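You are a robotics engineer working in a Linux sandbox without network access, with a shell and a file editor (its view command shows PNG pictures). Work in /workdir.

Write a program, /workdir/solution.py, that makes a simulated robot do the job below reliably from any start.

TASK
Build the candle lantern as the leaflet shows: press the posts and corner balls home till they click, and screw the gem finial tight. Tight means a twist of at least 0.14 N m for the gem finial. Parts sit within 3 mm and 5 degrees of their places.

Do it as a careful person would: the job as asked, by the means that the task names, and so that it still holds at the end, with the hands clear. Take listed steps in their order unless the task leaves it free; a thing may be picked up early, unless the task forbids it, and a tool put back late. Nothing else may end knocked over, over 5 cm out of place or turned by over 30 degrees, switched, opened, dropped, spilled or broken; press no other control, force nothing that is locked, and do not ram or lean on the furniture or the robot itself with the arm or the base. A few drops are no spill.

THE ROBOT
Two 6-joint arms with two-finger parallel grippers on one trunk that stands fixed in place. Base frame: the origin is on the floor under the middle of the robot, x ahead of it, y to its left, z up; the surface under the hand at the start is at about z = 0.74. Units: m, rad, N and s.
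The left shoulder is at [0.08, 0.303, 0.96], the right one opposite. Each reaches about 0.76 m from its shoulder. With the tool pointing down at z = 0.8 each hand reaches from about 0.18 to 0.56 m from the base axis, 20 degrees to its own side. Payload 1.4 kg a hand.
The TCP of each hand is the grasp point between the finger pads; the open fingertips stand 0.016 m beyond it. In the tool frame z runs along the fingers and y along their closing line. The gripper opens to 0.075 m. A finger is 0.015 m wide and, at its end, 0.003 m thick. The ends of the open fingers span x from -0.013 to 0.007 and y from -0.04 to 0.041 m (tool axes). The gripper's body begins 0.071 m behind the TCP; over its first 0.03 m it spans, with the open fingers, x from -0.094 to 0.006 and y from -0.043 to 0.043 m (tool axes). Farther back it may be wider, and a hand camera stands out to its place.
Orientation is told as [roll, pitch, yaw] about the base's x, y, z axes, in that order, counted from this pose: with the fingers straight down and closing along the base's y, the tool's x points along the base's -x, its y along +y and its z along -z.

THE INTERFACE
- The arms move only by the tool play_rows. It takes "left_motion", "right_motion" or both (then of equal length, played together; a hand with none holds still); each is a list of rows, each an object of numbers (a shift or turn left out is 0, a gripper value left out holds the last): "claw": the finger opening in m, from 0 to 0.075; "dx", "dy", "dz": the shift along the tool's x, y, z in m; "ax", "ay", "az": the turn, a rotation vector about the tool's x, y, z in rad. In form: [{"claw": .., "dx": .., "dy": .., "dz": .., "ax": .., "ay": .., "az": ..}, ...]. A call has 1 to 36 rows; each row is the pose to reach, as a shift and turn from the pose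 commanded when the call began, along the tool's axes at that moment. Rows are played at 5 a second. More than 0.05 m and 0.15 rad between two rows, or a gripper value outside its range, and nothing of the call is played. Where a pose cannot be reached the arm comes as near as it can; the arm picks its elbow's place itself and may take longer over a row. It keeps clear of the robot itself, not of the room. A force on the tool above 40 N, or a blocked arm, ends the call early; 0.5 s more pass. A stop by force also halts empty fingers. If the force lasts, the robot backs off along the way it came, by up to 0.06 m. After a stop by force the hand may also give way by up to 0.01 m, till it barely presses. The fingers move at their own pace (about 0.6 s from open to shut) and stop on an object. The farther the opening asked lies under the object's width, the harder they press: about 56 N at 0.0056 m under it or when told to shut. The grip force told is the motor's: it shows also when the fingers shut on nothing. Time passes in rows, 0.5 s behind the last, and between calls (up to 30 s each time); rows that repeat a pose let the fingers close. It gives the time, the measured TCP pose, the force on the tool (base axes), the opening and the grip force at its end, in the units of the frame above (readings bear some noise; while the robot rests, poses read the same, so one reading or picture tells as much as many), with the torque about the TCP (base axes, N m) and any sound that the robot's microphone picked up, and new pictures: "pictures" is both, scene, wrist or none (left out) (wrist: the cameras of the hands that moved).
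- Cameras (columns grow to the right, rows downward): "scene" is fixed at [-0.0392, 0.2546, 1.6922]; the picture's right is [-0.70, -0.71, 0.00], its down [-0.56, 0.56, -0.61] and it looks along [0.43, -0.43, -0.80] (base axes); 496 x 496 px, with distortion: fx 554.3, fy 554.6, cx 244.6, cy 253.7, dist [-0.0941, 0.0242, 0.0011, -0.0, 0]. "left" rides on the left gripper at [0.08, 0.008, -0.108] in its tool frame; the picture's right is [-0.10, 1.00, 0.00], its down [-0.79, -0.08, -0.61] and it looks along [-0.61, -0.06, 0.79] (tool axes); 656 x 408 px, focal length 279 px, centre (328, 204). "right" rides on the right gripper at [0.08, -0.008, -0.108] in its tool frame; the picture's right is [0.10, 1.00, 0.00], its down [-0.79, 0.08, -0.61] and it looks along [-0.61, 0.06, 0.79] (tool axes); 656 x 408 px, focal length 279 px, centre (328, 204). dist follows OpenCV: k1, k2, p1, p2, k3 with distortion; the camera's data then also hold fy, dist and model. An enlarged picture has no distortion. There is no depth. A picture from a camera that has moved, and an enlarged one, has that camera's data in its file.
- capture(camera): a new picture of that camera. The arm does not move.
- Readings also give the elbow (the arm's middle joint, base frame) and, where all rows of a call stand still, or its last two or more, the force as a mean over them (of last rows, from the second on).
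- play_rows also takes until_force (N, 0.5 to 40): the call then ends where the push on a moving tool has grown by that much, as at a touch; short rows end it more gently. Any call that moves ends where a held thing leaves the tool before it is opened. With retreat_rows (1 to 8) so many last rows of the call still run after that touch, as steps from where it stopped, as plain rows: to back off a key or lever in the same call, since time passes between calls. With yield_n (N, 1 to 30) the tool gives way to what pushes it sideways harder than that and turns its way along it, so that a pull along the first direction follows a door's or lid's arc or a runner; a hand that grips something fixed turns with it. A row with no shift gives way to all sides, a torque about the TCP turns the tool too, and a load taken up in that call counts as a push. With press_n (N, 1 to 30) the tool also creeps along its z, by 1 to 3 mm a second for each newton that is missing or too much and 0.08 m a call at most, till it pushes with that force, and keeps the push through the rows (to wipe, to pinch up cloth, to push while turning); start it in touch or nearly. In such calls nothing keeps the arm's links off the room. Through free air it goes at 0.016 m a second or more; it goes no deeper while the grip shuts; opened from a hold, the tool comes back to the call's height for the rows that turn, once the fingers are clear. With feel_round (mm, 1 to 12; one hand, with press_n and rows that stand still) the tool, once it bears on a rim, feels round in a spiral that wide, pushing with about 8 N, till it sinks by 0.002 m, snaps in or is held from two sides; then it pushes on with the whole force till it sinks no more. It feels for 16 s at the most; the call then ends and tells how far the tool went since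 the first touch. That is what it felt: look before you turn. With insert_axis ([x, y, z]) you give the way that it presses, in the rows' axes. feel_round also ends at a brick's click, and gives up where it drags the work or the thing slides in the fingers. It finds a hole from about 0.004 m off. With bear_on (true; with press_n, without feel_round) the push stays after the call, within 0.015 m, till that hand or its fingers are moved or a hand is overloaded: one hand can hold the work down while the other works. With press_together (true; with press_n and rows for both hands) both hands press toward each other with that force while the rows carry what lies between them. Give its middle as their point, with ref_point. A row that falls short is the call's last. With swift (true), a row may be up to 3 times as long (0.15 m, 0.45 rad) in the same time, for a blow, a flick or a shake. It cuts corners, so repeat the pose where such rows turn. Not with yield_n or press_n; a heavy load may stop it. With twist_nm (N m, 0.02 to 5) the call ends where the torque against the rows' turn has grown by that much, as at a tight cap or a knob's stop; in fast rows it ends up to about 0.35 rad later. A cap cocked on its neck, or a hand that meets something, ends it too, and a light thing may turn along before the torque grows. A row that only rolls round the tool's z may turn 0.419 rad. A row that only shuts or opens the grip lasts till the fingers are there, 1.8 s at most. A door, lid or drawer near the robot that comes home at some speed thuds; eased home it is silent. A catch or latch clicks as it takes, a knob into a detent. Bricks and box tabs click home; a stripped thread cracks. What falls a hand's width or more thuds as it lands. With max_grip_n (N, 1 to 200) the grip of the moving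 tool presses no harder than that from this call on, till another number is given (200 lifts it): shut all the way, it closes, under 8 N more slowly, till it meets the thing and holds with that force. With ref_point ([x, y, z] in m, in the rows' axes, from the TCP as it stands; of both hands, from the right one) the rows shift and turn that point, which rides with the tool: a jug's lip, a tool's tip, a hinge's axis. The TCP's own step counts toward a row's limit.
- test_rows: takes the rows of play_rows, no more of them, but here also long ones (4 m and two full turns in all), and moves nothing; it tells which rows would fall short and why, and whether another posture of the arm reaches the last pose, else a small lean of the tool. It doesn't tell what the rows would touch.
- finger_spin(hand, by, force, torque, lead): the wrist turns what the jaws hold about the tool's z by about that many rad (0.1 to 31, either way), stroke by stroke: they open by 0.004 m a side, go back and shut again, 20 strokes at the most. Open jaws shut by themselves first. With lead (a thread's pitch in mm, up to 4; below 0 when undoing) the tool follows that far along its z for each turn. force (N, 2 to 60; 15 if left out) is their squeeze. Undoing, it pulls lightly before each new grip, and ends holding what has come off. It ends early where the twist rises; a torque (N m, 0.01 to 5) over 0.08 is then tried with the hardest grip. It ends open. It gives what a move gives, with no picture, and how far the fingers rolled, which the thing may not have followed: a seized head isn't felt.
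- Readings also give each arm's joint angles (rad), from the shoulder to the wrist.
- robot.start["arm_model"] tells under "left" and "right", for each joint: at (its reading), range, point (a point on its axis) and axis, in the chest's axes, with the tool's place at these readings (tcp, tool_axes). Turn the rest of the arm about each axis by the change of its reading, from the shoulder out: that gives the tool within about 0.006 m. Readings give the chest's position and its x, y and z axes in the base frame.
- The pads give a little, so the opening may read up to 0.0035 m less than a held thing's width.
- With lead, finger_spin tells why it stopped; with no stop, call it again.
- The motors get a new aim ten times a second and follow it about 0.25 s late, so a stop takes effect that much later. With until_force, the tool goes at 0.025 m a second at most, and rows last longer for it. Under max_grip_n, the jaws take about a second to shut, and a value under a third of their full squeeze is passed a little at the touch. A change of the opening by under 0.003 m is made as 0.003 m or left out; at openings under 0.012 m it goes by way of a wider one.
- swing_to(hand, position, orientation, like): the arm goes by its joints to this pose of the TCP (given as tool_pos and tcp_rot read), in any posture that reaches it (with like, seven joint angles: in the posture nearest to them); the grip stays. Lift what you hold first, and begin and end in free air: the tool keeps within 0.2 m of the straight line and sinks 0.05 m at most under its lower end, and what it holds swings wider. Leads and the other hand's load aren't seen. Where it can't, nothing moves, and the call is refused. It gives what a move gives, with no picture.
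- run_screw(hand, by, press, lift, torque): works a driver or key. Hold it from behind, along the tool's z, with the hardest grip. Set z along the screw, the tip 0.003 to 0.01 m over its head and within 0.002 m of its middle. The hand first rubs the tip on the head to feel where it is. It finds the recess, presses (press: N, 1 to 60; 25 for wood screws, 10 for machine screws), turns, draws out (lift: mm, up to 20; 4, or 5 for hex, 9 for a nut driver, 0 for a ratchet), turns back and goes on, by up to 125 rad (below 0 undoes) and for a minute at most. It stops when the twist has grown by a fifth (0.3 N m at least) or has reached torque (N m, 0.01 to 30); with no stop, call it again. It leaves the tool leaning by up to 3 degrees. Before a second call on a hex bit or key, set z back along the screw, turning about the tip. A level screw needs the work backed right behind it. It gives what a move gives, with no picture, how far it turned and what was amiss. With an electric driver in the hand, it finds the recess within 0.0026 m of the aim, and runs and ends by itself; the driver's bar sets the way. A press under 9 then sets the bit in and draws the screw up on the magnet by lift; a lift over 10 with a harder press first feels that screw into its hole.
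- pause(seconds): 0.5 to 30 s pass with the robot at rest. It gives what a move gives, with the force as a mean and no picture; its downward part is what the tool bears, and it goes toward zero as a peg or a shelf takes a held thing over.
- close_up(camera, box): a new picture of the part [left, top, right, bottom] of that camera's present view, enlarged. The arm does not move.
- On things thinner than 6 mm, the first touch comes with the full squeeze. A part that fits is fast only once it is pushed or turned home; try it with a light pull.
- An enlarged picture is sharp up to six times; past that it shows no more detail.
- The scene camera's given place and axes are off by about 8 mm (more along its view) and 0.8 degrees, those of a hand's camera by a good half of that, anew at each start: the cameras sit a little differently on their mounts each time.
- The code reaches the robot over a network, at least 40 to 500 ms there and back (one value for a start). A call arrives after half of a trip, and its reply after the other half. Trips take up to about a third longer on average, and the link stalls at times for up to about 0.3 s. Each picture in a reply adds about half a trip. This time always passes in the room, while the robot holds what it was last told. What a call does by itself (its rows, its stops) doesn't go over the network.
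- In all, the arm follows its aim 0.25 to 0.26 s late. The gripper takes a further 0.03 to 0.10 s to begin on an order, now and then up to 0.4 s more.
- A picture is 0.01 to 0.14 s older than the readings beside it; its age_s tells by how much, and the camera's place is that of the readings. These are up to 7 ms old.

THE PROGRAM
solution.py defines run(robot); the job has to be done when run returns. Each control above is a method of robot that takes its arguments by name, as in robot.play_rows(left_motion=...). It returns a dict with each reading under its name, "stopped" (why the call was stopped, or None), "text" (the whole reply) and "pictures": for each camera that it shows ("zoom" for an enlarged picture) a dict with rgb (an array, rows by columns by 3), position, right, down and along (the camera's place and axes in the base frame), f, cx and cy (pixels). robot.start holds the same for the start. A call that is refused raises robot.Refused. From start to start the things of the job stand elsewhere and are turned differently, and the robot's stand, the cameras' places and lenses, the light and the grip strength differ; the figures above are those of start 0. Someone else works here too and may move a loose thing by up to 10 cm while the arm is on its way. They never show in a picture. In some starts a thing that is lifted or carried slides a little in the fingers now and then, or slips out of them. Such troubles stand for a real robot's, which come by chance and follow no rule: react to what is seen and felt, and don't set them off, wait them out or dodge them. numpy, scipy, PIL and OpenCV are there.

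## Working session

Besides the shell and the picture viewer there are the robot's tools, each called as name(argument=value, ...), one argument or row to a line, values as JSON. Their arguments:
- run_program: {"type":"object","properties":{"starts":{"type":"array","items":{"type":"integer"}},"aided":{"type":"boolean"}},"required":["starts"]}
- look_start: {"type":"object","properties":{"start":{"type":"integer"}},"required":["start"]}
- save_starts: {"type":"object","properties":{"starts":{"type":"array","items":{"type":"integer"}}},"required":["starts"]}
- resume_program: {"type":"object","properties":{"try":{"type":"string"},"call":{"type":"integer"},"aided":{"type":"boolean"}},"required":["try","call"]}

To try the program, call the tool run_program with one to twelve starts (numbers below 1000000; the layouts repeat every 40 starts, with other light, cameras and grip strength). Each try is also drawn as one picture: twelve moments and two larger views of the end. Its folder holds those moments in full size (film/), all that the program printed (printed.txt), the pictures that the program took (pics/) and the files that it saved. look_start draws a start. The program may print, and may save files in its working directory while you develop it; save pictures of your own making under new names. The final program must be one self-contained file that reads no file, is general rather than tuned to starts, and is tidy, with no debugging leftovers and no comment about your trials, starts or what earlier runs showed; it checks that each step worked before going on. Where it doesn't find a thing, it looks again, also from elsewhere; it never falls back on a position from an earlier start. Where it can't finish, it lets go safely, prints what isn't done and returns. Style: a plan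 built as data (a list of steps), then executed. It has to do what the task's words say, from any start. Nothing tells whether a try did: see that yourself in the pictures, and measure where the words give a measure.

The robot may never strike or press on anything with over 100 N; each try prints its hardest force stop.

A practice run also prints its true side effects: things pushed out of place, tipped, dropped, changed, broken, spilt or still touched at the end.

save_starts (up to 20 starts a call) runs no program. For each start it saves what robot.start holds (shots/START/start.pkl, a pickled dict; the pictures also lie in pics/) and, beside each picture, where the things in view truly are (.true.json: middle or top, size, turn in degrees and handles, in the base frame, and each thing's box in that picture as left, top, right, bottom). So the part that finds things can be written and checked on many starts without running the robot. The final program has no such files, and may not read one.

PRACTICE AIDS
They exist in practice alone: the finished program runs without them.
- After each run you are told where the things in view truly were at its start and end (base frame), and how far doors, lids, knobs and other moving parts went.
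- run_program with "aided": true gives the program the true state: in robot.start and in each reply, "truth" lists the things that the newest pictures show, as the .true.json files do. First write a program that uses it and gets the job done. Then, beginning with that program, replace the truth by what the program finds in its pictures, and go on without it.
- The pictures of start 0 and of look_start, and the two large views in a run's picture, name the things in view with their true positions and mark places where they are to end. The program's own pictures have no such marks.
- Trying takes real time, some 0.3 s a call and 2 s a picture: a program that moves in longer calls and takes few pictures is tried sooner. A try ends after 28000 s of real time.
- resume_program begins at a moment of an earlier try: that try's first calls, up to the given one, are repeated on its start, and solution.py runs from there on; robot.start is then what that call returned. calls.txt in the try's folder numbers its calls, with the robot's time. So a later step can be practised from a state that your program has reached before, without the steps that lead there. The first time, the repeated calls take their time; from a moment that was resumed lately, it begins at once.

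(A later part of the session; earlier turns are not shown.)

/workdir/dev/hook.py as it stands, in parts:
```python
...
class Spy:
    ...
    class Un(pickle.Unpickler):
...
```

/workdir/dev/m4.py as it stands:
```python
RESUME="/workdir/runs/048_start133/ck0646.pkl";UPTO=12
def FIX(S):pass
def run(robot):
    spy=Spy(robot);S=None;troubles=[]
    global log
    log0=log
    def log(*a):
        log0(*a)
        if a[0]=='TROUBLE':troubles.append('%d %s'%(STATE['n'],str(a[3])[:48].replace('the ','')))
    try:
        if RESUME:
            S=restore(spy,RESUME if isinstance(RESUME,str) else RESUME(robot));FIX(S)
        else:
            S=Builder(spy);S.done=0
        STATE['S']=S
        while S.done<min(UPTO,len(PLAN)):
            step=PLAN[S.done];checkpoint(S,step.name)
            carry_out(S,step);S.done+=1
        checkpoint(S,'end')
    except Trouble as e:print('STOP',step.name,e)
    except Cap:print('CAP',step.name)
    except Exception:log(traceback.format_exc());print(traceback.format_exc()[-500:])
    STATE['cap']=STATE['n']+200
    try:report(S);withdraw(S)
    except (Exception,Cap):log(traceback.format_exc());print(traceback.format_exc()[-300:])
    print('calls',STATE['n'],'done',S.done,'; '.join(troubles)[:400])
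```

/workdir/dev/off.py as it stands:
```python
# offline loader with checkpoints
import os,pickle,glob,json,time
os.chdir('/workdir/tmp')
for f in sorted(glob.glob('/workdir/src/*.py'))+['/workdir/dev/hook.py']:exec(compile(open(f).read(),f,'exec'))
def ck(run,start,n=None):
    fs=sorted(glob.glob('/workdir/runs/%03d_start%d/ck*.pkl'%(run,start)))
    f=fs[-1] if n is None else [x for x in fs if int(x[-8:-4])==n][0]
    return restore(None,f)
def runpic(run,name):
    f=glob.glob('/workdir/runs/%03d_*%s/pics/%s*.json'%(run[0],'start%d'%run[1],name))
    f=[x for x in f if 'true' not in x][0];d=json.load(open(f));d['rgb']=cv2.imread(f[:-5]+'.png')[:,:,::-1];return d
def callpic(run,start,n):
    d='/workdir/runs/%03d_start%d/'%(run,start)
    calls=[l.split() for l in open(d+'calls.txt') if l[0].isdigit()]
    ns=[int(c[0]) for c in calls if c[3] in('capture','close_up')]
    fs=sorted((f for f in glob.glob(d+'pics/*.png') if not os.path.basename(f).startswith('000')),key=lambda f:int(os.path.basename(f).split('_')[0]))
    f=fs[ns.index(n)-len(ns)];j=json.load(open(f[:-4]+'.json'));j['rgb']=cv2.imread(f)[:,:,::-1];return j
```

View /workdir/runs/053_start30/film.png

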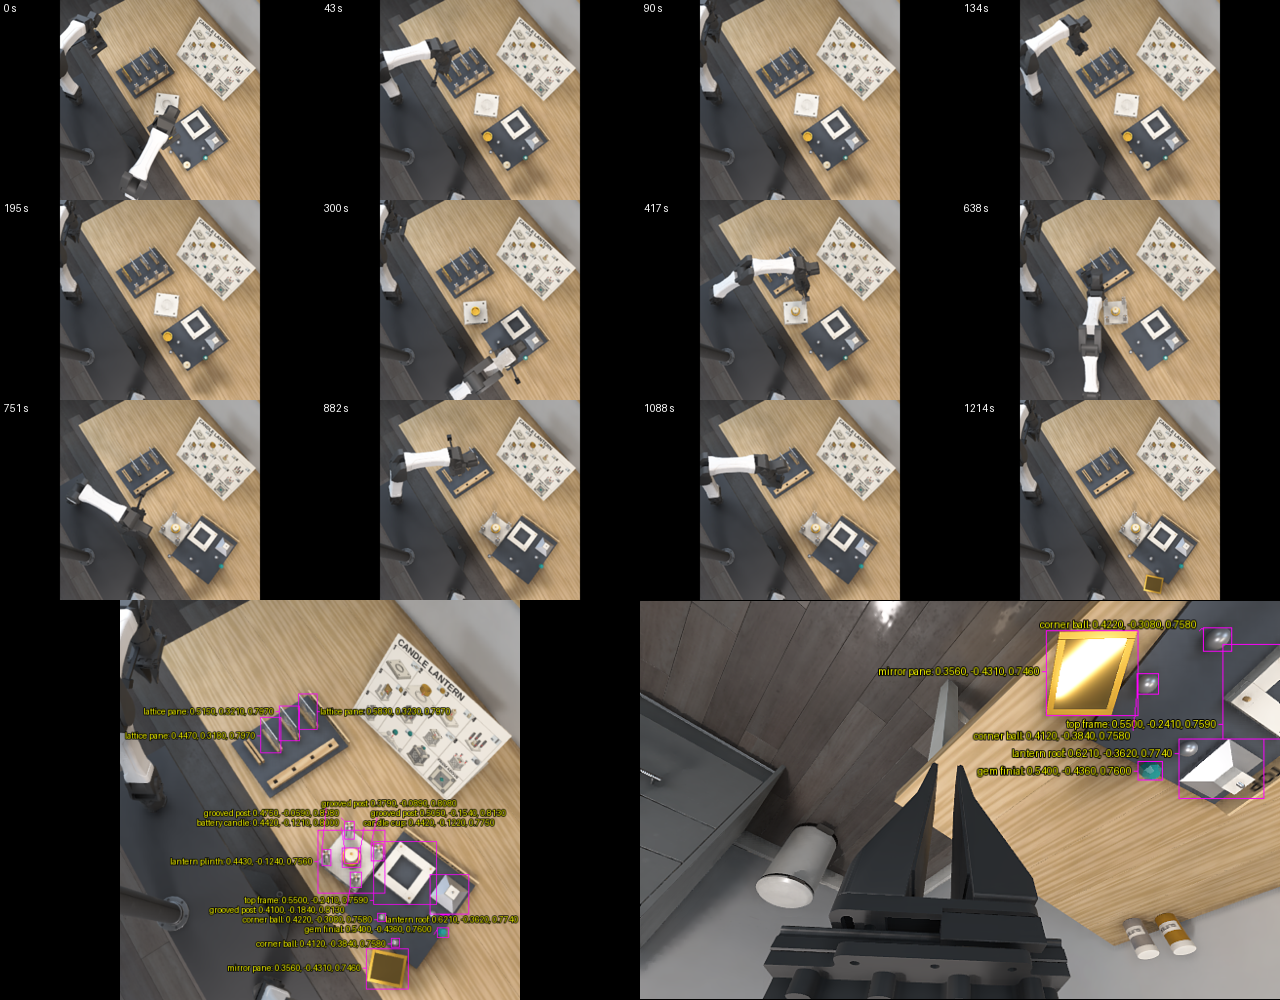

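View /workdir/runs/053_start38/film.png

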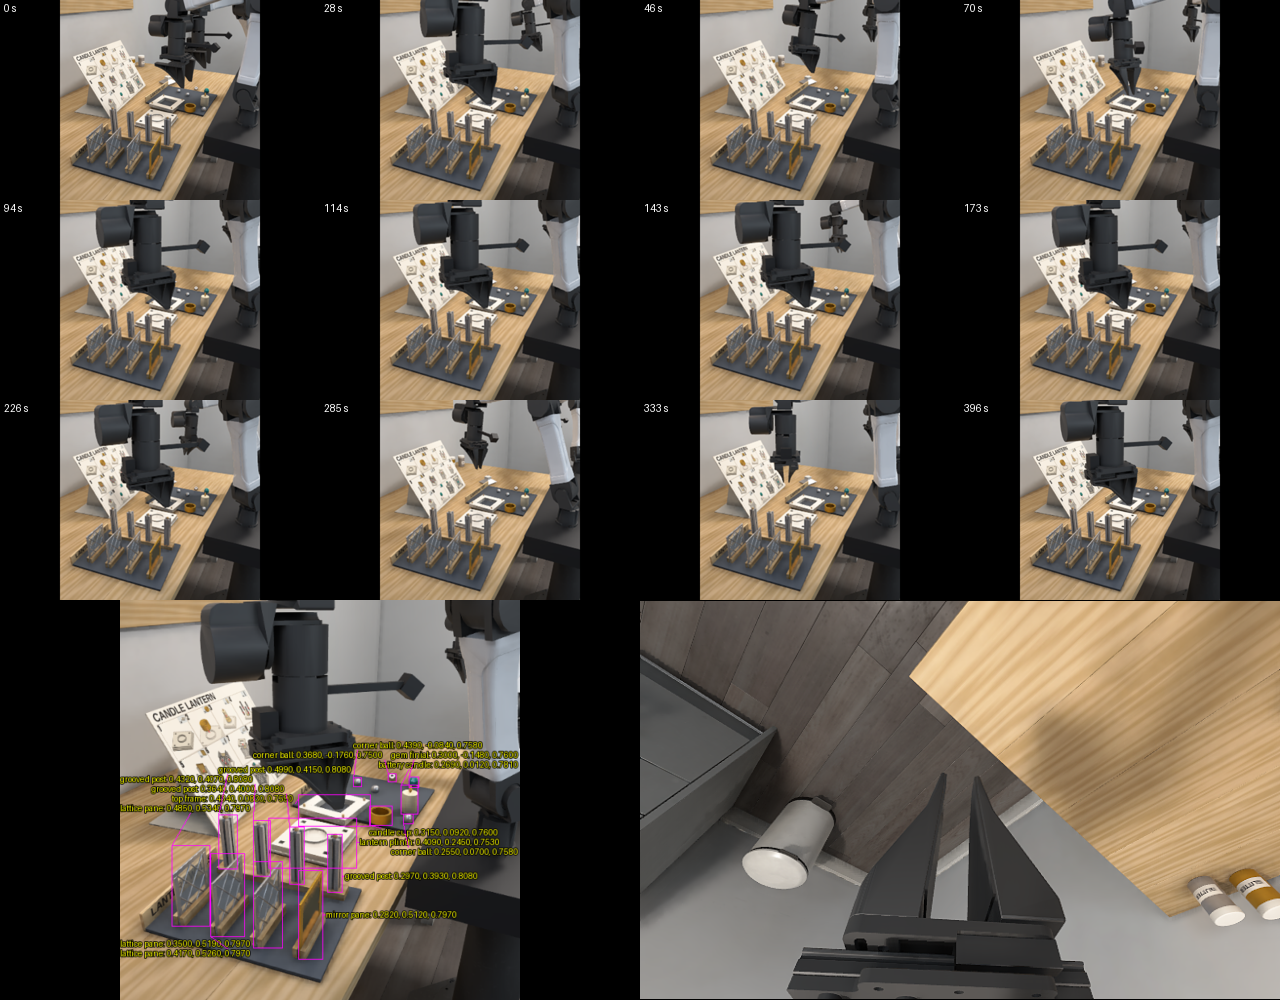

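```bash
cd /workdir && cat dev/hook.py && cat dev/m2.py && cat tmp/u2.py && awk '$2>630 && $2<760' runs/053_start30/calls.txt | tr '\n' ';' | cut -c1-3000; echo; ls runs/053_start30/pics | sed -n 1,10p; ls runs/053_start30/film
```

```text
# ======================= development hook =======================
import pickle,time,io,sys,os,traceback
np.set_printoptions(suppress=True,linewidth=200,precision=2)
U=np.array([MM]*3+[DEG]*3)
LOG=open('log.txt','w');STATE=dict(n=0,pic=0,t=0);T00=time.process_time()
import resource
def log(*a):
    m=resource.getrusage(resource.RUSAGE_SELF).ru_maxrss/1e3
    if m>STATE.get('mem',0)+15:STATE['mem']=m;a=a+('MEM %.0f'%m,)
    print('[%d %.0f %.0fs]'%(STATE['n'],STATE['t'],time.process_time()-T00),*a,file=LOG,flush=True)
def brief(r):
    o=[]
    for h in('left','right'):
        if STATE.get('hand')in(h,'both') and h+'_force' in r:o.append('F%s T%s w%.1f'%(np.round(r[h+'_force'],0),np.round(r[h+'_torque'],2),r[h+'_opening']*1e3))
    ex={k:v for k,v in r.items() if not k.startswith(('left','right','chest')) and k not in('text','t','pictures','truth') and v}
    return ' '.join(o)+' '+(str(ex) if ex else '')
class Cap(BaseException):pass
class Spy:
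    def __init__(s,r):s.r=r;s.start=r.start;s.Refused=r.Refused
    def __getattr__(s,n):
        f=getattr(s.r,n)
        def g(**k):
            if STATE['n']>STATE.get('cap',2600):raise Cap()
            STATE['n']+=1;r=f(**k);STATE['t']=r.get('t',STATE['t']);STATE['hand']=k.get('hand') or ('left' if 'left_motion' in k else 'right')
            if r.get('truth'):STATE['truth']=r['truth']
            if n=='test_rows':
                if 'every row is in reach' not in r['text']:log('test_rows',r['text'][:260].replace('\n',' '))
            elif n not in('capture','close_up'):
                rows=k.get('left_motion')or k.get('right_motion')or[]
                log(n,STATE['hand'][0],len(rows),np.array([rows[-1].get(x,0) for x in ROW_KEYS])/U if rows else'',{a:b for a,b in k.items() if'motion'not in a and b!=200}or'',brief(r))
                if 'out of reach' in r['text']:log('   SHORT',[l for l in r['text'].split('\n') if 'out of reach' in l][0][:220])
                if r.get('stopped'):log('   TEXT',' | '.join(l for l in r['text'].split('\n') if not l.startswith(('left','right','chest','t:')))[:500])
            return r
        return g
def overlay(S,camera,pic,body,fit,tag):
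    if not SAVE:return
    im=(255*(pic.rgb[:,:,::-1]/255.)**.85).astype(np.uint8)
    if fit.T is not None:
        o=Outline(pic,camera,body.shape,fit.T,STATE['screens'],1200)
        for u in o.pixels:cv2.circle(im,tuple(np.int32(u*16)),9,(0,0,255),-1,cv2.LINE_AA,4)
    cv2.putText(im,tag,(4,400),0,.55,(0,255,0),2)
    os.makedirs('o',exist_ok=True);cv2.imwrite('o/%04d_%s.jpg'%(STATE['n'],getattr(body,'name','').replace(' ','')),im,[cv2.IMWRITE_JPEG_QUALITY,85])
SAVE=True
def wrap(cls,name):
    f=getattr(cls,name)
    def d(g):setattr(cls,name,lambda *a,**k:g(f,*a,**k));return g
    return d
@wrap(Station,'screens')
def _(f,*a,**k):STATE['screens']=f(*a,**k);return STATE['screens']
@wrap(Station,'measure')
def _(f,S,camera,pictures,body,*a,**k):
    C=camera.pose();before=inv(C)@body.pose();r=f(S,camera,pictures,body,*a,**k);fit=S.fit
    d=gap(C@inv(camera.pose())@body.pose(),C@before)/U
    log('  measure',camera.name[0],body.name,r,'sup %.2f seen %.2f surp %.0f'%(fit.support,fit.seen,getattr(fit,'surprise',-1)),'moved',np.round(d,1),'z%.1f'%(pictures.f/279))
    if r is not None:overlay(S,C,pictures,body,fit,'%d %s %.2f'%(STATE['n'],body.name,fit.support))
    return r
@wrap(Station,'examine')
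def _(f,S,camera,wide,body,guess):
    fit,T,pic=f(S,camera,wide,body,guess)
    log('  examine',body.name,'sup %.2f seen %.2f col %.2f'%(fit.support,fit.seen,fit.colour),np.round(moved(fit.T,body.kind.middle),3),'tilt %.0f/%.0f'%(tilt_of(fit.T)/DEG,tilt_of(T)/DEG))
    overlay(S,camera.pose(),S.picture,body,fit,'%d ?%s %.2f c%.2f'%(STATE['n'],body.name,fit.support,fit.colour))
    return fit,T,pic
KINDS={n:v for n,v in globals().items() if isinstance(v,Kind)}
def report(S):
    for b in S.located():
        T=b.pose();log('   ',b.name,getattr(b.parent,'name','room'),np.round(moved(T,b.kind.middle)*1e3,1),'yaw %.0f tilt %.0f'%(yaw_of(T)/DEG,tilt_of(T)/DEG))
def checkpoint(S,tag):
    class P(pickle.Pickler):
        def persistent_id(s,o):
            if isinstance(o,Spy):return'robot'
            if isinstance(o,Kind):return[n for n,v in KINDS.items() if v is o][0]
            if isinstance(o,type) and globals().get(o.__name__)is o and o.__module__==Station.__module__:return o.__name__
    keep={k:S.__dict__.pop(k) for k in('fit','picture') if k in S.__dict__}
    with open('ck%04d.pkl'%STATE['n'],'wb') as f:P(f).dump((S,STATE['n']))
    S.__dict__.update(keep);log('CHECKPOINT',tag)
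def restore(robot,path):
    class Un(pickle.Unpickler):
        def persistent_load(s,i):return robot if i=='robot' else globals()[i]
    S,STATE['n']=Un(open(path,'rb')).load();return S
RESUME=None;UPTO=99
def FIX(S):pass
def run(robot):
    spy=Spy(robot);S=None;troubles=[]
    global log
    log0=log
    def log(*a):
        log0(*a)
        if a[0]=='TROUBLE':troubles.append('%d %s'%(STATE['n'],str(a[3])[:48].replace('the ','')))
    try:
        if RESUME:
            S=restore(spy,RESUME if isinstance(RESUME,str) else RESUME(robot));FIX(S)
        else:
            S=Builder(spy);S.done=0
        STATE['S']=S
        while S.done<min(UPTO,len(PLAN)):
            step=PLAN[S.done];checkpoint(S,step.name)
            carry_out(S,step);S.done+=1
        checkpoint(S,'end')
    except Trouble as e:print('STOP',step.name,e)
    except Cap:print('CAP',step.name)
    except Exception:log(traceback.format_exc());print(traceback.format_exc()[-500:])
    STATE['cap']=STATE['n']+200
    try:report(S);withdraw(S)
    except (Exception,Cap):log(traceback.format_exc());print(traceback.format_exc()[-300:])
    print('calls',STATE['n'],'done',S.done,'; '.join(troubles)[:400])
exec(open('/workdir/dev/off.py').read())
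import sys
run,start=map(int,sys.argv[1].split(':'));cols=int(sys.argv[2]);sc=float(sys.argv[3]);ims=[]
for n in map(int,sys.argv[4:]):
    o=glob.glob('/workdir/runs/%03d_start%d/o/%04d_*'%(run,start,n))
    im=cv2.imread(o[0]) if o else np.ascontiguousarray(callpic(run,start,n)['rgb'][:,:,::-1])
    if not o:cv2.putText(im,str(n),(4,400),0,.55,(0,255,0),2)
    ims.append(cv2.resize(im,(int(656*sc),int(408*sc)),interpolation=cv2.INTER_AREA))
while len(ims)%cols:ims.append(ims[0]*0)
cv2.imwrite('/workdir/tmp/a.png',np.vstack([np.hstack(ims[i:i+cols]) for i in range(0,len(ims),cols)]))
420 635.9 s play_rows;421 637.7 s play_rows;422 639.3 s play_rows;423 640.7 s play_rows;424 648.3 s play_rows;425 649.7 s play_rows;426 650.0 s test_rows;427 653.0 s play_rows;428 653.2 s close_up;429 654.0 s close_up;430 654.6 s close_up;431 656.2 s play_rows;432 656.5 s close_up;433 657.1 s close_up;434 659.0 s play_rows;435 660.4 s play_rows;436 662.4 s play_rows;437 662.7 s close_up;438 663.2 s close_up;439 664.1 s test_rows;440 668.1 s play_rows;441 668.4 s close_up;442 674.9 s play_rows;443 675.2 s close_up;444 675.8 s close_up;445 677.3 s play_rows;446 678.3 s play_rows;447 678.6 s close_up;448 679.1 s close_up;449 681.4 s play_rows;450 682.3 s play_rows;451 683.3 s play_rows;452 684.3 s play_rows;453 685.7 s play_rows;454 687.1 s play_rows;455 689.1 s play_rows;456 689.3 s close_up;457 689.9 s close_up;458 690.5 s close_up;459 703.7 s play_rows;460 704.0 s test_rows;461 707.5 s play_rows;462 708.1 s test_rows;463 713.5 s play_rows;464 713.7 s test_rows;465 714.2 s close_up;466 714.7 s close_up;467 715.7 s close_up;468 716.6 s close_up;469 717.5 s close_up;470 718.5 s close_up;471 719.3 s close_up;472 720.1 s close_up;473 721.0 s close_up;474 721.8 s close_up;475 723.4 s play_rows;476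 724.4 s play_rows;477 729.6 s play_rows;478 729.9 s test_rows;479 733.0 s play_rows;480 733.2 s capture;481 733.9 s close_up;482 737.9 s close_up;483 739.3 s test_rows;484 742.5 s play_rows;485 742.8 s capture;486 743.6 s close_up;487 748.6 s close_up;488 749.7 s close_up;489 750.4 s close_up;490 751.2 s test_rows;491 753.4 s play_rows;492 753.6 s capture;493 754.3 s close_up;494 759.6 s close_up;

000_left.json
000_left.png
000_right.json
000_right.png
000_scene.json
000_scene.png
003_zoom.json
003_zoom.png
005_zoom.json
005_zoom.png
00_0s.png
01_43s.png
02_90s.png
03_134s.png
04_195s.png
05_300s.png
06_417s.png
07_638s.png
08_751s.png
09_882s.png
10_1088s.png
11_1214s.png
```

```bash
cd /workdir && cat dev/off.py | head -60; python tmp/u2.py 53:30 4 0.5 428 432 437 441 443 447 456 457 458 465 466 467 472 474 480 485
```

```text
# offline loader with checkpoints
import os,pickle,glob,json,time
os.chdir('/workdir/tmp')
for f in sorted(glob.glob('/workdir/src/*.py'))+['/workdir/dev/hook.py']:exec(compile(open(f).read(),f,'exec'))
def ck(run,start,n=None):
    fs=sorted(glob.glob('/workdir/runs/%03d_start%d/ck*.pkl'%(run,start)))
    f=fs[-1] if n is None else [x for x in fs if int(x[-8:-4])==n][0]
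    return restore(None,f)
def runpic(run,name):
    f=glob.glob('/workdir/runs/%03d_*%s/pics/%s*.json'%(run[0],'start%d'%run[1],name))
    f=[x for x in f if 'true' not in x][0];d=json.load(open(f));d['rgb']=cv2.imread(f[:-5]+'.png')[:,:,::-1];return d
def callpic(run,start,n):
    d='/workdir/runs/%03d_start%d/'%(run,start)
    calls=[l.split() for l in open(d+'calls.txt') if l[0].isdigit()]
    ns=[int(c[0]) for c in calls if c[3] in('capture','close_up')]
    fs=sorted((f for f in glob.glob(d+'pics/*.png') if not os.path.basename(f).startswith('000')),key=lambda f:int(os.path.basename(f).split('_')[0]))
    f=fs[ns.index(n)-len(ns)];j=json.load(open(f[:-4]+'.json'));j['rgb']=cv2.imread(f)[:,:,::-1];return j
```

View /workdir/tmp/a.png

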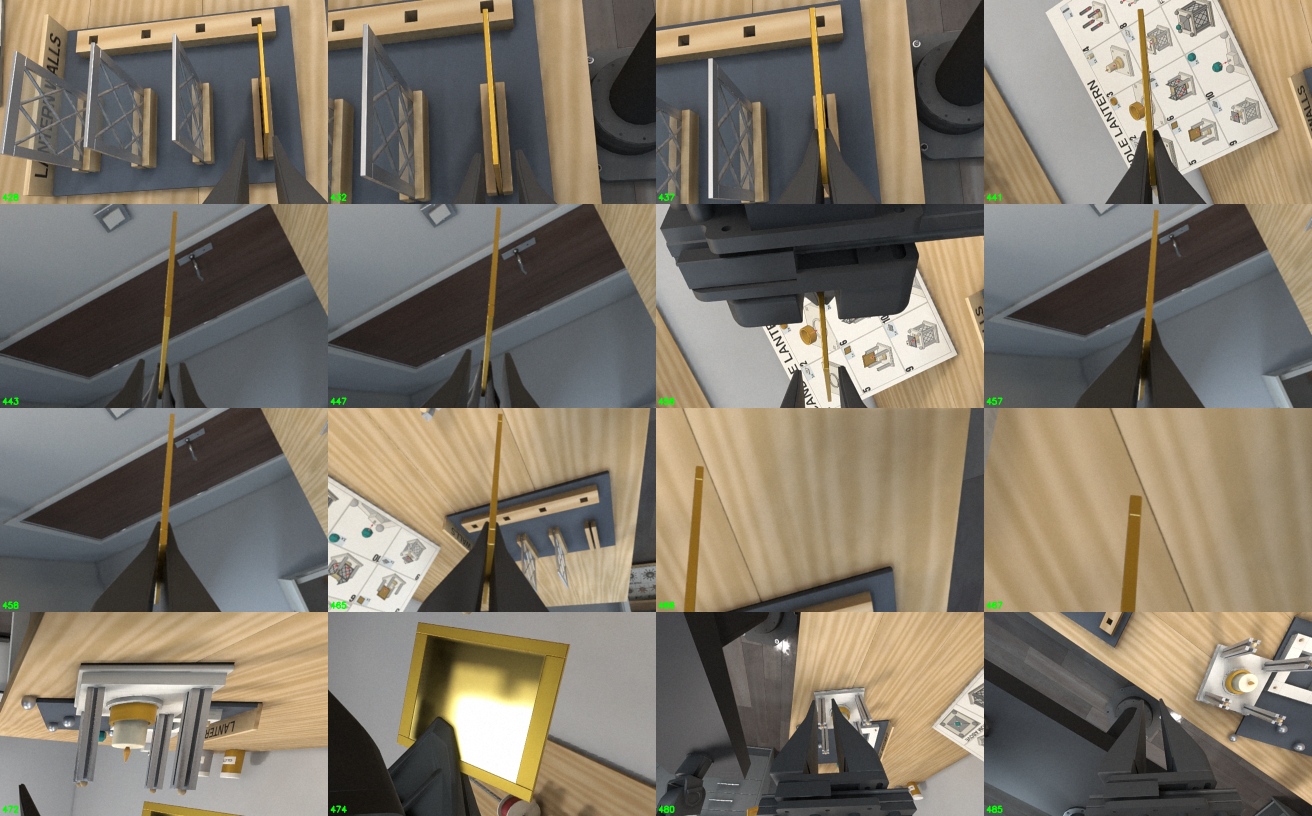

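```bash
cd /workdir && python - <<'E'
p='/workdir/dev/hook.py';s=open(p).read()
s=s.replace("for k in('fit','picture') if k in S.__dict__}","for k in('fit','picture','troubles') if k in S.__dict__}")
s=s.replace("S,STATE['n']=Un(open(path,'rb')).load();return S","S,STATE['n']=Un(open(path,'rb')).load();S.troubles=(Trouble,ValueError)+((robot.Refused,) if robot else ());return S")
open(p,'w').write(s)
E
cat dev/build.sh; cat dev/m2.py | head -5; sed 's#^RESUME=None;UPTO=99#RESUME=None;UPTO=9#' dev/m2.py > dev/m4.py; dev/build.sh m4; grep -n "^RESUME" solution.py; cat src/h_room.py
```

```text
#!/bin/bash
# build.sh [dev-main]: solution.py from the modules (+ hook and a dev main)
cd /workdir
if [ -n "$1" ]; then cat src/*.py dev/hook.py dev/$1.py > solution.py; else cat src/*.py > solution.py; fi
python -c "import solution" && wc -l solution.py; rm -rf __pycache__
RESUME=None;UPTO=99
def FIX(S):pass
def run(robot):
    spy=Spy(robot);S=None;troubles=[]
    global log
2733 solution.py
2708:RESUME=None;UPTO=9


# ---------------------------------------------------------------------------
# Clearance and paths
# ---------------------------------------------------------------------------

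CELL = 2.5 * MM
GRID_CORNER, GRID_SIZE = np.array([-0.15, -0.95]), np.array([420, 760])
MARGINS = np.array([0, 1, 2, 4, 6, 8, 12, 18, 24])
STAND = Shape().solid(box_corners((-80, 152), (-442, 442), (806, 862)))     # the platform that bears the arms
UNDER_STAND = Shape().solid(box_corners((-80, 120), (-410, 410), (740, 862)))
NEVER = 1e6


@functools.lru_cache(maxsize=None)
def hand_spheres(opening):
    """Spheres (x, y, z, radius) in the tool frame that cover the hand at an opening in whole mm."""
    spheres = []
    for z in (16, 13, 10, 7, 3, -3, -11, -20, -28, -35, -48):
        back, inner, outer = (np.interp(-z, -FINGER[:, 0], FINGER[:, k]) for k in (1, 2, 3))
        for x in np.linspace(back, 7, min(7, 2 + int((7 - back) / 12))):
            faces = (inner, outer) if x in (back, 7) else (outer,)
            spheres += [(x, side * (opening / 2 + y), z, 0) for side in (1, -1) for y in faces]
    half = max(46, opening / 2 + 24) - 14
    spheres += [(x, y, -68, 18) for x in np.linspace(-82, -8, 4) for y in np.linspace(-half, half, 4)]
    spheres += [(-52, 0, -100, 40), (-44, 0, -135, 34), (-44, 0, -170, 36), (-44, 0, -200, 36)]
    spheres += [(0, 0, -130, 10), (25, 0, -125, 10), (50, 0, -120, 10), (84, 0, -112, 24)]
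    return np.array(spheres) * MM


@functools.lru_cache(maxsize=None)
def skin(kind):
    """Points on a part's outside."""
    corners = kind.corners[ConvexHull(kind.corners).vertices]
    points = np.array([a + (b - a) * k / 6 for a, b in itertools.combinations(corners, 2) for k in range(1, 6)])
    points = points[np.abs(kind.shape.distance(points)) < MM]
    return np.vstack([corners, points[np.unique(np.round(points / (16 * MM)), axis=0, return_index=True)[1]]])


class Room:
    """Height maps of the given (shape, pose) pairs on the table, widened by each of the margins. other is the
    second arm, whose limbs count as nearer by the factor wariness; shunned are (chain, tool pose) pairs that have not
    worked; leeway is added to every clearance."""

    def __init__(self, things, other=None, shunned=()):
        self.other, self.shunned, self.leeway, self.wariness = other, shunned, 0, 2.4
        heights = np.full(GRID_SIZE, TABLE, np.float32)
        for shape, T in things + [(UNDER_STAND, np.eye(4))]:
            for planes, corners in zip(shape.solids, shape.corners):
                self.paint(heights, planes @ inv(T), moved(T, corners))
        maps = [heights]
        for grow in np.diff(MARGINS):
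            maps.append(cv2.dilate(maps[-1], cv2.getStructuringElement(cv2.MORPH_ELLIPSE, (2 * grow + 1,) * 2)))
        self.maps = np.stack(maps, -1).reshape(-1, len(maps))

    @staticmethod
    def paint(heights, planes, corners):
        low, high = (np.clip((bound[:2] - GRID_CORNER) / CELL + pad, 0, GRID_SIZE).astype(int)
                     for bound, pad in ((corners.min(0), -1), (corners.max(0), 3)))
        cells = np.stack(np.mgrid[low[0]:high[0], low[1]:high[1]], -1) * CELL + GRID_CORNER
        rise = np.where(np.abs(planes[:, 2]) < 1e-4, 1e-4, planes[:, 2])
        bounds = -(cells @ planes[:, :2].T + planes[:, 3] - 0.4 * CELL * np.linalg.norm(planes[:, :2], axis=1)) / rise
        top = np.where(rise > 0, bounds, corners[:, 2].max()).min(-1)
        bottom = np.where(rise < 0, bounds, corners[:, 2].min()).max(-1)
        patch = heights[low[0]:high[0], low[1]:high[1]]
        patch[:] = np.maximum(patch, np.where(top >= bottom, top, 0))

    def heights(self, points):
        cells = np.clip(np.rint((points[..., :2] - GRID_CORNER) / CELL), 0, GRID_SIZE - 1).astype(np.int32)
        return self.maps[cells[..., 0] * GRID_SIZE[1] + cells[..., 1]]

    def clearance(self, chain, q, spheres):
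        """The least distance of the arm, with these spheres in its tool frame, to anything, at each posture."""
        joints, _, T = chain.frames(q)
        limbs = joints[:, 3:4] + (joints[:, 2:3] - joints[:, 3:4]) * np.array([0, 0.2, 0.4, 0.6])[:, None]
        points = np.concatenate([spheres[:, :3] @ T[:, :3, :3].transpose(0, 2, 1) + T[:, None, :3, 3], limbs], 1)
        radii = np.r_[spheres[:, 3], [38 * MM] * 4]
        free = np.minimum(points[..., 2:].astype(np.float32) - self.heights(points), (MARGINS + 0.4) * CELL).max(-1)
        low, high = STAND.corners[0][[0, -1]]
        near = points[..., 0] < high[0] + 0.08
        free[near] = np.minimum(free[near], np.linalg.norm(points[near] - points[near].clip(low, high), axis=1) - 11 * MM)
        bulky, upper = np.flatnonzero(spheres[:, 3]), unit(joints[:, 2:3] - joints[:, 1:2])
        out = points[:, bulky] - joints[:, 1:2]
        aside = out - upper * np.clip((out * upper).sum(-1, keepdims=True), 0, chain.upper)
        free[:, bulky] = np.min([free[:, bulky], np.linalg.norm(aside, axis=-1) - 42 * MM,
                                 np.linalg.norm(points[:, bulky] - chain.base, axis=-1) - 60 * MM], axis=0)
        free -= radii
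        if self.other:
            shape, place, limbs = self.other
            near = np.linalg.norm(T[:, :3, 3] - place[:3, 3], axis=1) < 0.55
            there = points[near].reshape(-1, 3)
            to_hand, to_limbs = (apart.reshape(-1, len(radii)) - radii for apart in (
                shape.distance(moved(inv(place), there)), np.linalg.norm(there[:, None] - limbs, axis=-1).min(1) - 42 * MM))
            free[near] = np.min([free[near], to_hand, to_limbs / self.wariness], axis=0)
        return free.min(1) + self.leeway

    def costs(self, chain, tools, spheres, lifts=(), least=0.3 * MM):
        """How awkward each tool pose is, if it must also be reached when shifted by each of the lifts."""
        shape, tools = tools.shape[:-2], tools.reshape(-1, 4, 4)
        q, room = chain.solve(tools)
        for lift in lifts:
            room = np.minimum(room, chain.solve(lift(tools))[1] + 0.035)
        costs = np.full(len(tools), NEVER)
        reached = np.flatnonzero((room > 0.07) & (tools[:, 2, 3] - 0.12 * tools[:, 2, 2] > TABLE + 0.05))
        for batch in np.array_split(reached, 1 + len(reached) // 500):
            if len(batch):
                free = self.clearance(chain, q[batch], spheres)
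                costs[batch] = np.where(free > least, 4 * MM / (np.abs(free) + MM) + 0.02 / room[batch] ** 2
                                        + 0.1 * q[batch, 4] ** 2, NEVER)
        return (costs + sum(3 * likeness(tools, T) for owner, T in self.shunned if owner is chain)).reshape(shape)

    def blind(self, eyes, targets):
        """Whether something stands in the view from each eye to its target."""
        points = eyes[..., None, :] + (targets - eyes)[..., None, :] * np.linspace(0.1, 0.7, 10)[:, None]
        return (self.heights(points)[..., 1] > points[..., 2]).any(-1)

    def risk(self, chain, a, b, spheres, ends):
        """What it costs that the joint motion from a to b comes near things. The ends of the whole way are given as
        (tool position, clearance): close to them, less is asked."""
        q = np.linspace(a, b, 3 + int(np.abs(b - a).max() / 0.025))
        at, free = chain.tool(q)[:, :3, 3], self.clearance(chain, q, spheres)
        wanted, needed = (np.minimum(most, np.min([there + slope * np.linalg.norm(at - end, axis=1) for end, there in ends],
                                                  axis=0) - 1.5 * MM) for slope, most in ((0.2, 19 * MM), (0.01, 6 * MM)))
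        return NEVER if (free < needed).any() else 200 * max(0, (wanted - free).max())

    def path(self, chain, start, goal, spheres, rng):
        """Postures that lead from start to goal, found on a small road map whose edges are checked on demand."""
        nodes = np.array([start, goal])
        tools = chain.tool(nodes)
        ends = list(zip(tools[:, :3, 3], self.clearance(chain, nodes, spheres)))
        if not self.risk(chain, start, goal, spheres, ends):
            return [goal]
        for T, q in zip(tools, nodes):
            inward = unit((chain.base - T[:3, 3]) * [1, 1, 0])
            above = [raised(T, h) for h in (0.02, 0.04, 0.07, 0.1, 0.14, 0.18, 0.23)]
            above += [backed(d)(T) for d in (0.015, 0.04, 0.08)]
            above += [nudged(T, np.r_[UP * rng.uniform(0.02, 0.3) + inward * rng.uniform(-0.07, 0.15) + rng.normal(0, 0.025, 3),
                                      np.cross(UP, inward) * rng.uniform(0, 0.5)]) for _ in range(24)]
            above += [nudged(backed(0.03)(T), rng.normal(0, [0.035] * 3 + [0.1] * 3)) for _ in range(8)]
            postures, room = chain.solve(np.array(above))
            nodes = np.vstack([nodes, postures[room > 0.03], [[q[0], 0.1, 1.3, 1.1, 0, 0], [q[0], 0.1, 1.4, 1.3, 0, q[5]]]])
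        nodes = np.vstack([nodes[:2], nodes[2:][self.clearance(chain, nodes[2:], spheres) > 0]])
        at = chain.tool(nodes)[:, :3, 3]
        lengths = np.linalg.norm(at[:, None] - at, axis=-1) + 0.15 * np.linalg.norm(nodes[:, None] - nodes, axis=-1) + 0.04
        checked = np.eye(len(nodes), dtype=bool)
        while True:
            usable = lengths if checked.sum() < len(nodes) + 400 else np.where(checked, lengths, NEVER)
            distance, before = dijkstra(usable, indices=0, return_predecessors=True)
            if distance[1] > NEVER / 2:
                return None
            route = [1]
            while route[0]:
                route.insert(0, before[route[0]])
            edge = next((edge for edge in zip(route, route[1:]) if not checked[edge]), None)
            if edge is None:
                return list(nodes[route[1:]])
            lengths[edge] += self.risk(chain, *nodes[list(edge)], spheres, ends)
            checked[edge] = True
```

run_program(
  starts=[30,38],
)

```text
start 30: the program ran to its end; ended at 852 s after 604 calls; force stops 0; side effects: none; picture: runs/054_start30/film.png
truly, at the start (base frame, m): lantern plinth middle [0.483, 0.028, 0.753], turned -131.0 degrees; mirror pane middle [0.379, 0.316, 0.797], turned -88.0 degrees; lattice pane middle [0.447, 0.318, 0.797], turned -88.0 degrees; lattice pane middle [0.515, 0.321, 0.797], turned -88.0 degrees; lattice pane middle [0.583, 0.323, 0.797], turned -88.0 degrees; candle cup middle [0.381, -0.135, 0.76], turned 54.0 degrees; battery candle middle [0.379, -0.323, 0.781], turned -163.0 degrees; top frame middle [0.558, -0.165, 0.759], turned -89.0 degrees; lantern roof middle [0.591, -0.302, 0.774], turned -89.0 degrees; grooved post middle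 [0.385, 0.196, 0.808], turned -88.0 degrees; grooved post middle [0.453, 0.198, 0.808], turned -88.0 degrees; grooved post middle [0.521, 0.201, 0.808], turned -88.0 degrees; grooved post middle [0.589, 0.203, 0.808], turned -88.0 degrees; gem finial middle [0.492, -0.35, 0.76], turned -124.0 degrees; corner ball middle [0.385, -0.265, 0.758], turned 82.0 degrees; corner ball middle [0.415, -0.194, 0.758], turned 3.0 degrees
truly, at the end (base frame, m): lantern plinth middle [0.382, -0.019, 0.757], turned -119.0 degrees; mirror pane middle [0.426, -0.04, 0.815], turned 61.0 degrees; lattice pane middle [0.447, 0.318, 0.797], turned -88.0 degrees; lattice pane middle [0.515, 0.321, 0.797], turned -88.0 degrees; lattice pane middle [0.583, 0.323, 0.797], turned -88.0 degrees; candle cup middle [0.383, -0.017, 0.776], turned -129.0 degrees; battery candle middle [0.383, -0.015, 0.802], turned 67.0 degrees; top frame middle [0.558, -0.165, 0.759], turned -89.0 degrees; lantern roof middle [0.591, -0.301, 0.774], turned -89.0 degrees; grooved post middle [0.45, 0.003, 0.811], turned -119.0 degrees; grooved post middle [0.402, -0.084, 0.815], turned -119.0 degrees; grooved post middle [0.362, 0.052, 0.809], turned 61.0 degrees; grooved post middle [0.314, -0.036, 0.813], turned -119.0 degrees; gem finial middle [0.492, -0.35, 0.76], turned -124.0 degrees; corner ball middle [0.385, -0.265, 0.758], turned 82.0 degrees; corner ball middle [0.415, -0.194, 0.758], turned 3.0 degrees
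calls 604 done 9 331 post 2 does not click

start 38: the program ran to its end; ended at 691 s after 566 calls; force stops 0; side effects: none; picture: runs/054_start38/film.png
truly, at the start (base frame, m): lantern plinth middle [0.409, 0.245, 0.753], turned 1.0 degrees; mirror pane middle [0.282, 0.512, 0.797], turned -84.0 degrees; lattice pane middle [0.35, 0.519, 0.797], turned -84.0 degrees; lattice pane middle [0.417, 0.526, 0.797], turned -84.0 degrees; lattice pane middle [0.485, 0.534, 0.797], turned -84.0 degrees; candle cup middle [0.315, 0.092, 0.76], turned -21.0 degrees; battery candle middle [0.269, 0.012, 0.781], turned -12.0 degrees; top frame middle [0.434, 0.083, 0.759], turned -6.0 degrees; lantern roof middle [0.561, -0.212, 0.766], turned 71.0 degrees; grooved post middle [0.297, 0.393, 0.808], turned -84.0 degrees; grooved post middle [0.364, 0.4, 0.808], turned -84.0 degrees; grooved post middle [0.432, 0.407, 0.808], turned -84.0 degrees; grooved post middle [0.499, 0.415, 0.808], turned -84.0 degrees; gem finial middle [0.3, -0.148, 0.76], turned 32.0 degrees; corner ball middle [0.255, 0.07, 0.758], turned -8.0 degrees; corner ball middle [0.368, -0.176, 0.75], turned -3.0 degrees
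truly, at the end (base frame, m): lantern plinth middle [0.409, 0.245, 0.753], turned 1.0 degrees; mirror pane middle [0.46, 0.245, 0.809], turned 91.0 degrees; lattice pane middle [0.35, 0.519, 0.797], turned -84.0 degrees; lattice pane middle [0.417, 0.526, 0.797], turned -84.0 degrees; lattice pane middle [0.485, 0.534, 0.797], turned -84.0 degrees; candle cup middle [0.409, 0.246, 0.772], turned -111.0 degrees; battery candle middle [0.408, 0.246, 0.797], turned -58.0 degrees; top frame middle [0.434, 0.083, 0.759], turned -6.0 degrees; lantern roof middle [0.561, -0.212, 0.766], turned 71.0 degrees; grooved post middle [0.459, 0.295, 0.808], turned 91.0 degrees; grooved post middle [0.46, 0.195, 0.808], turned 91.0 degrees; grooved post middle [0.359, 0.294, 0.808], turned 90.0 degrees; grooved post middle [0.36, 0.194, 0.808], turned -89.0 degrees; gem finial middle [0.3, -0.148, 0.76], turned 32.0 degrees; corner ball middle [0.255, 0.07, 0.758], turned -8.0 degrees; corner ball middle [0.368, -0.176, 0.75], turned -3.0 degrees
calls 566 done 9 100 cannot find frame; 161 cameras do not agree where plinth is
```

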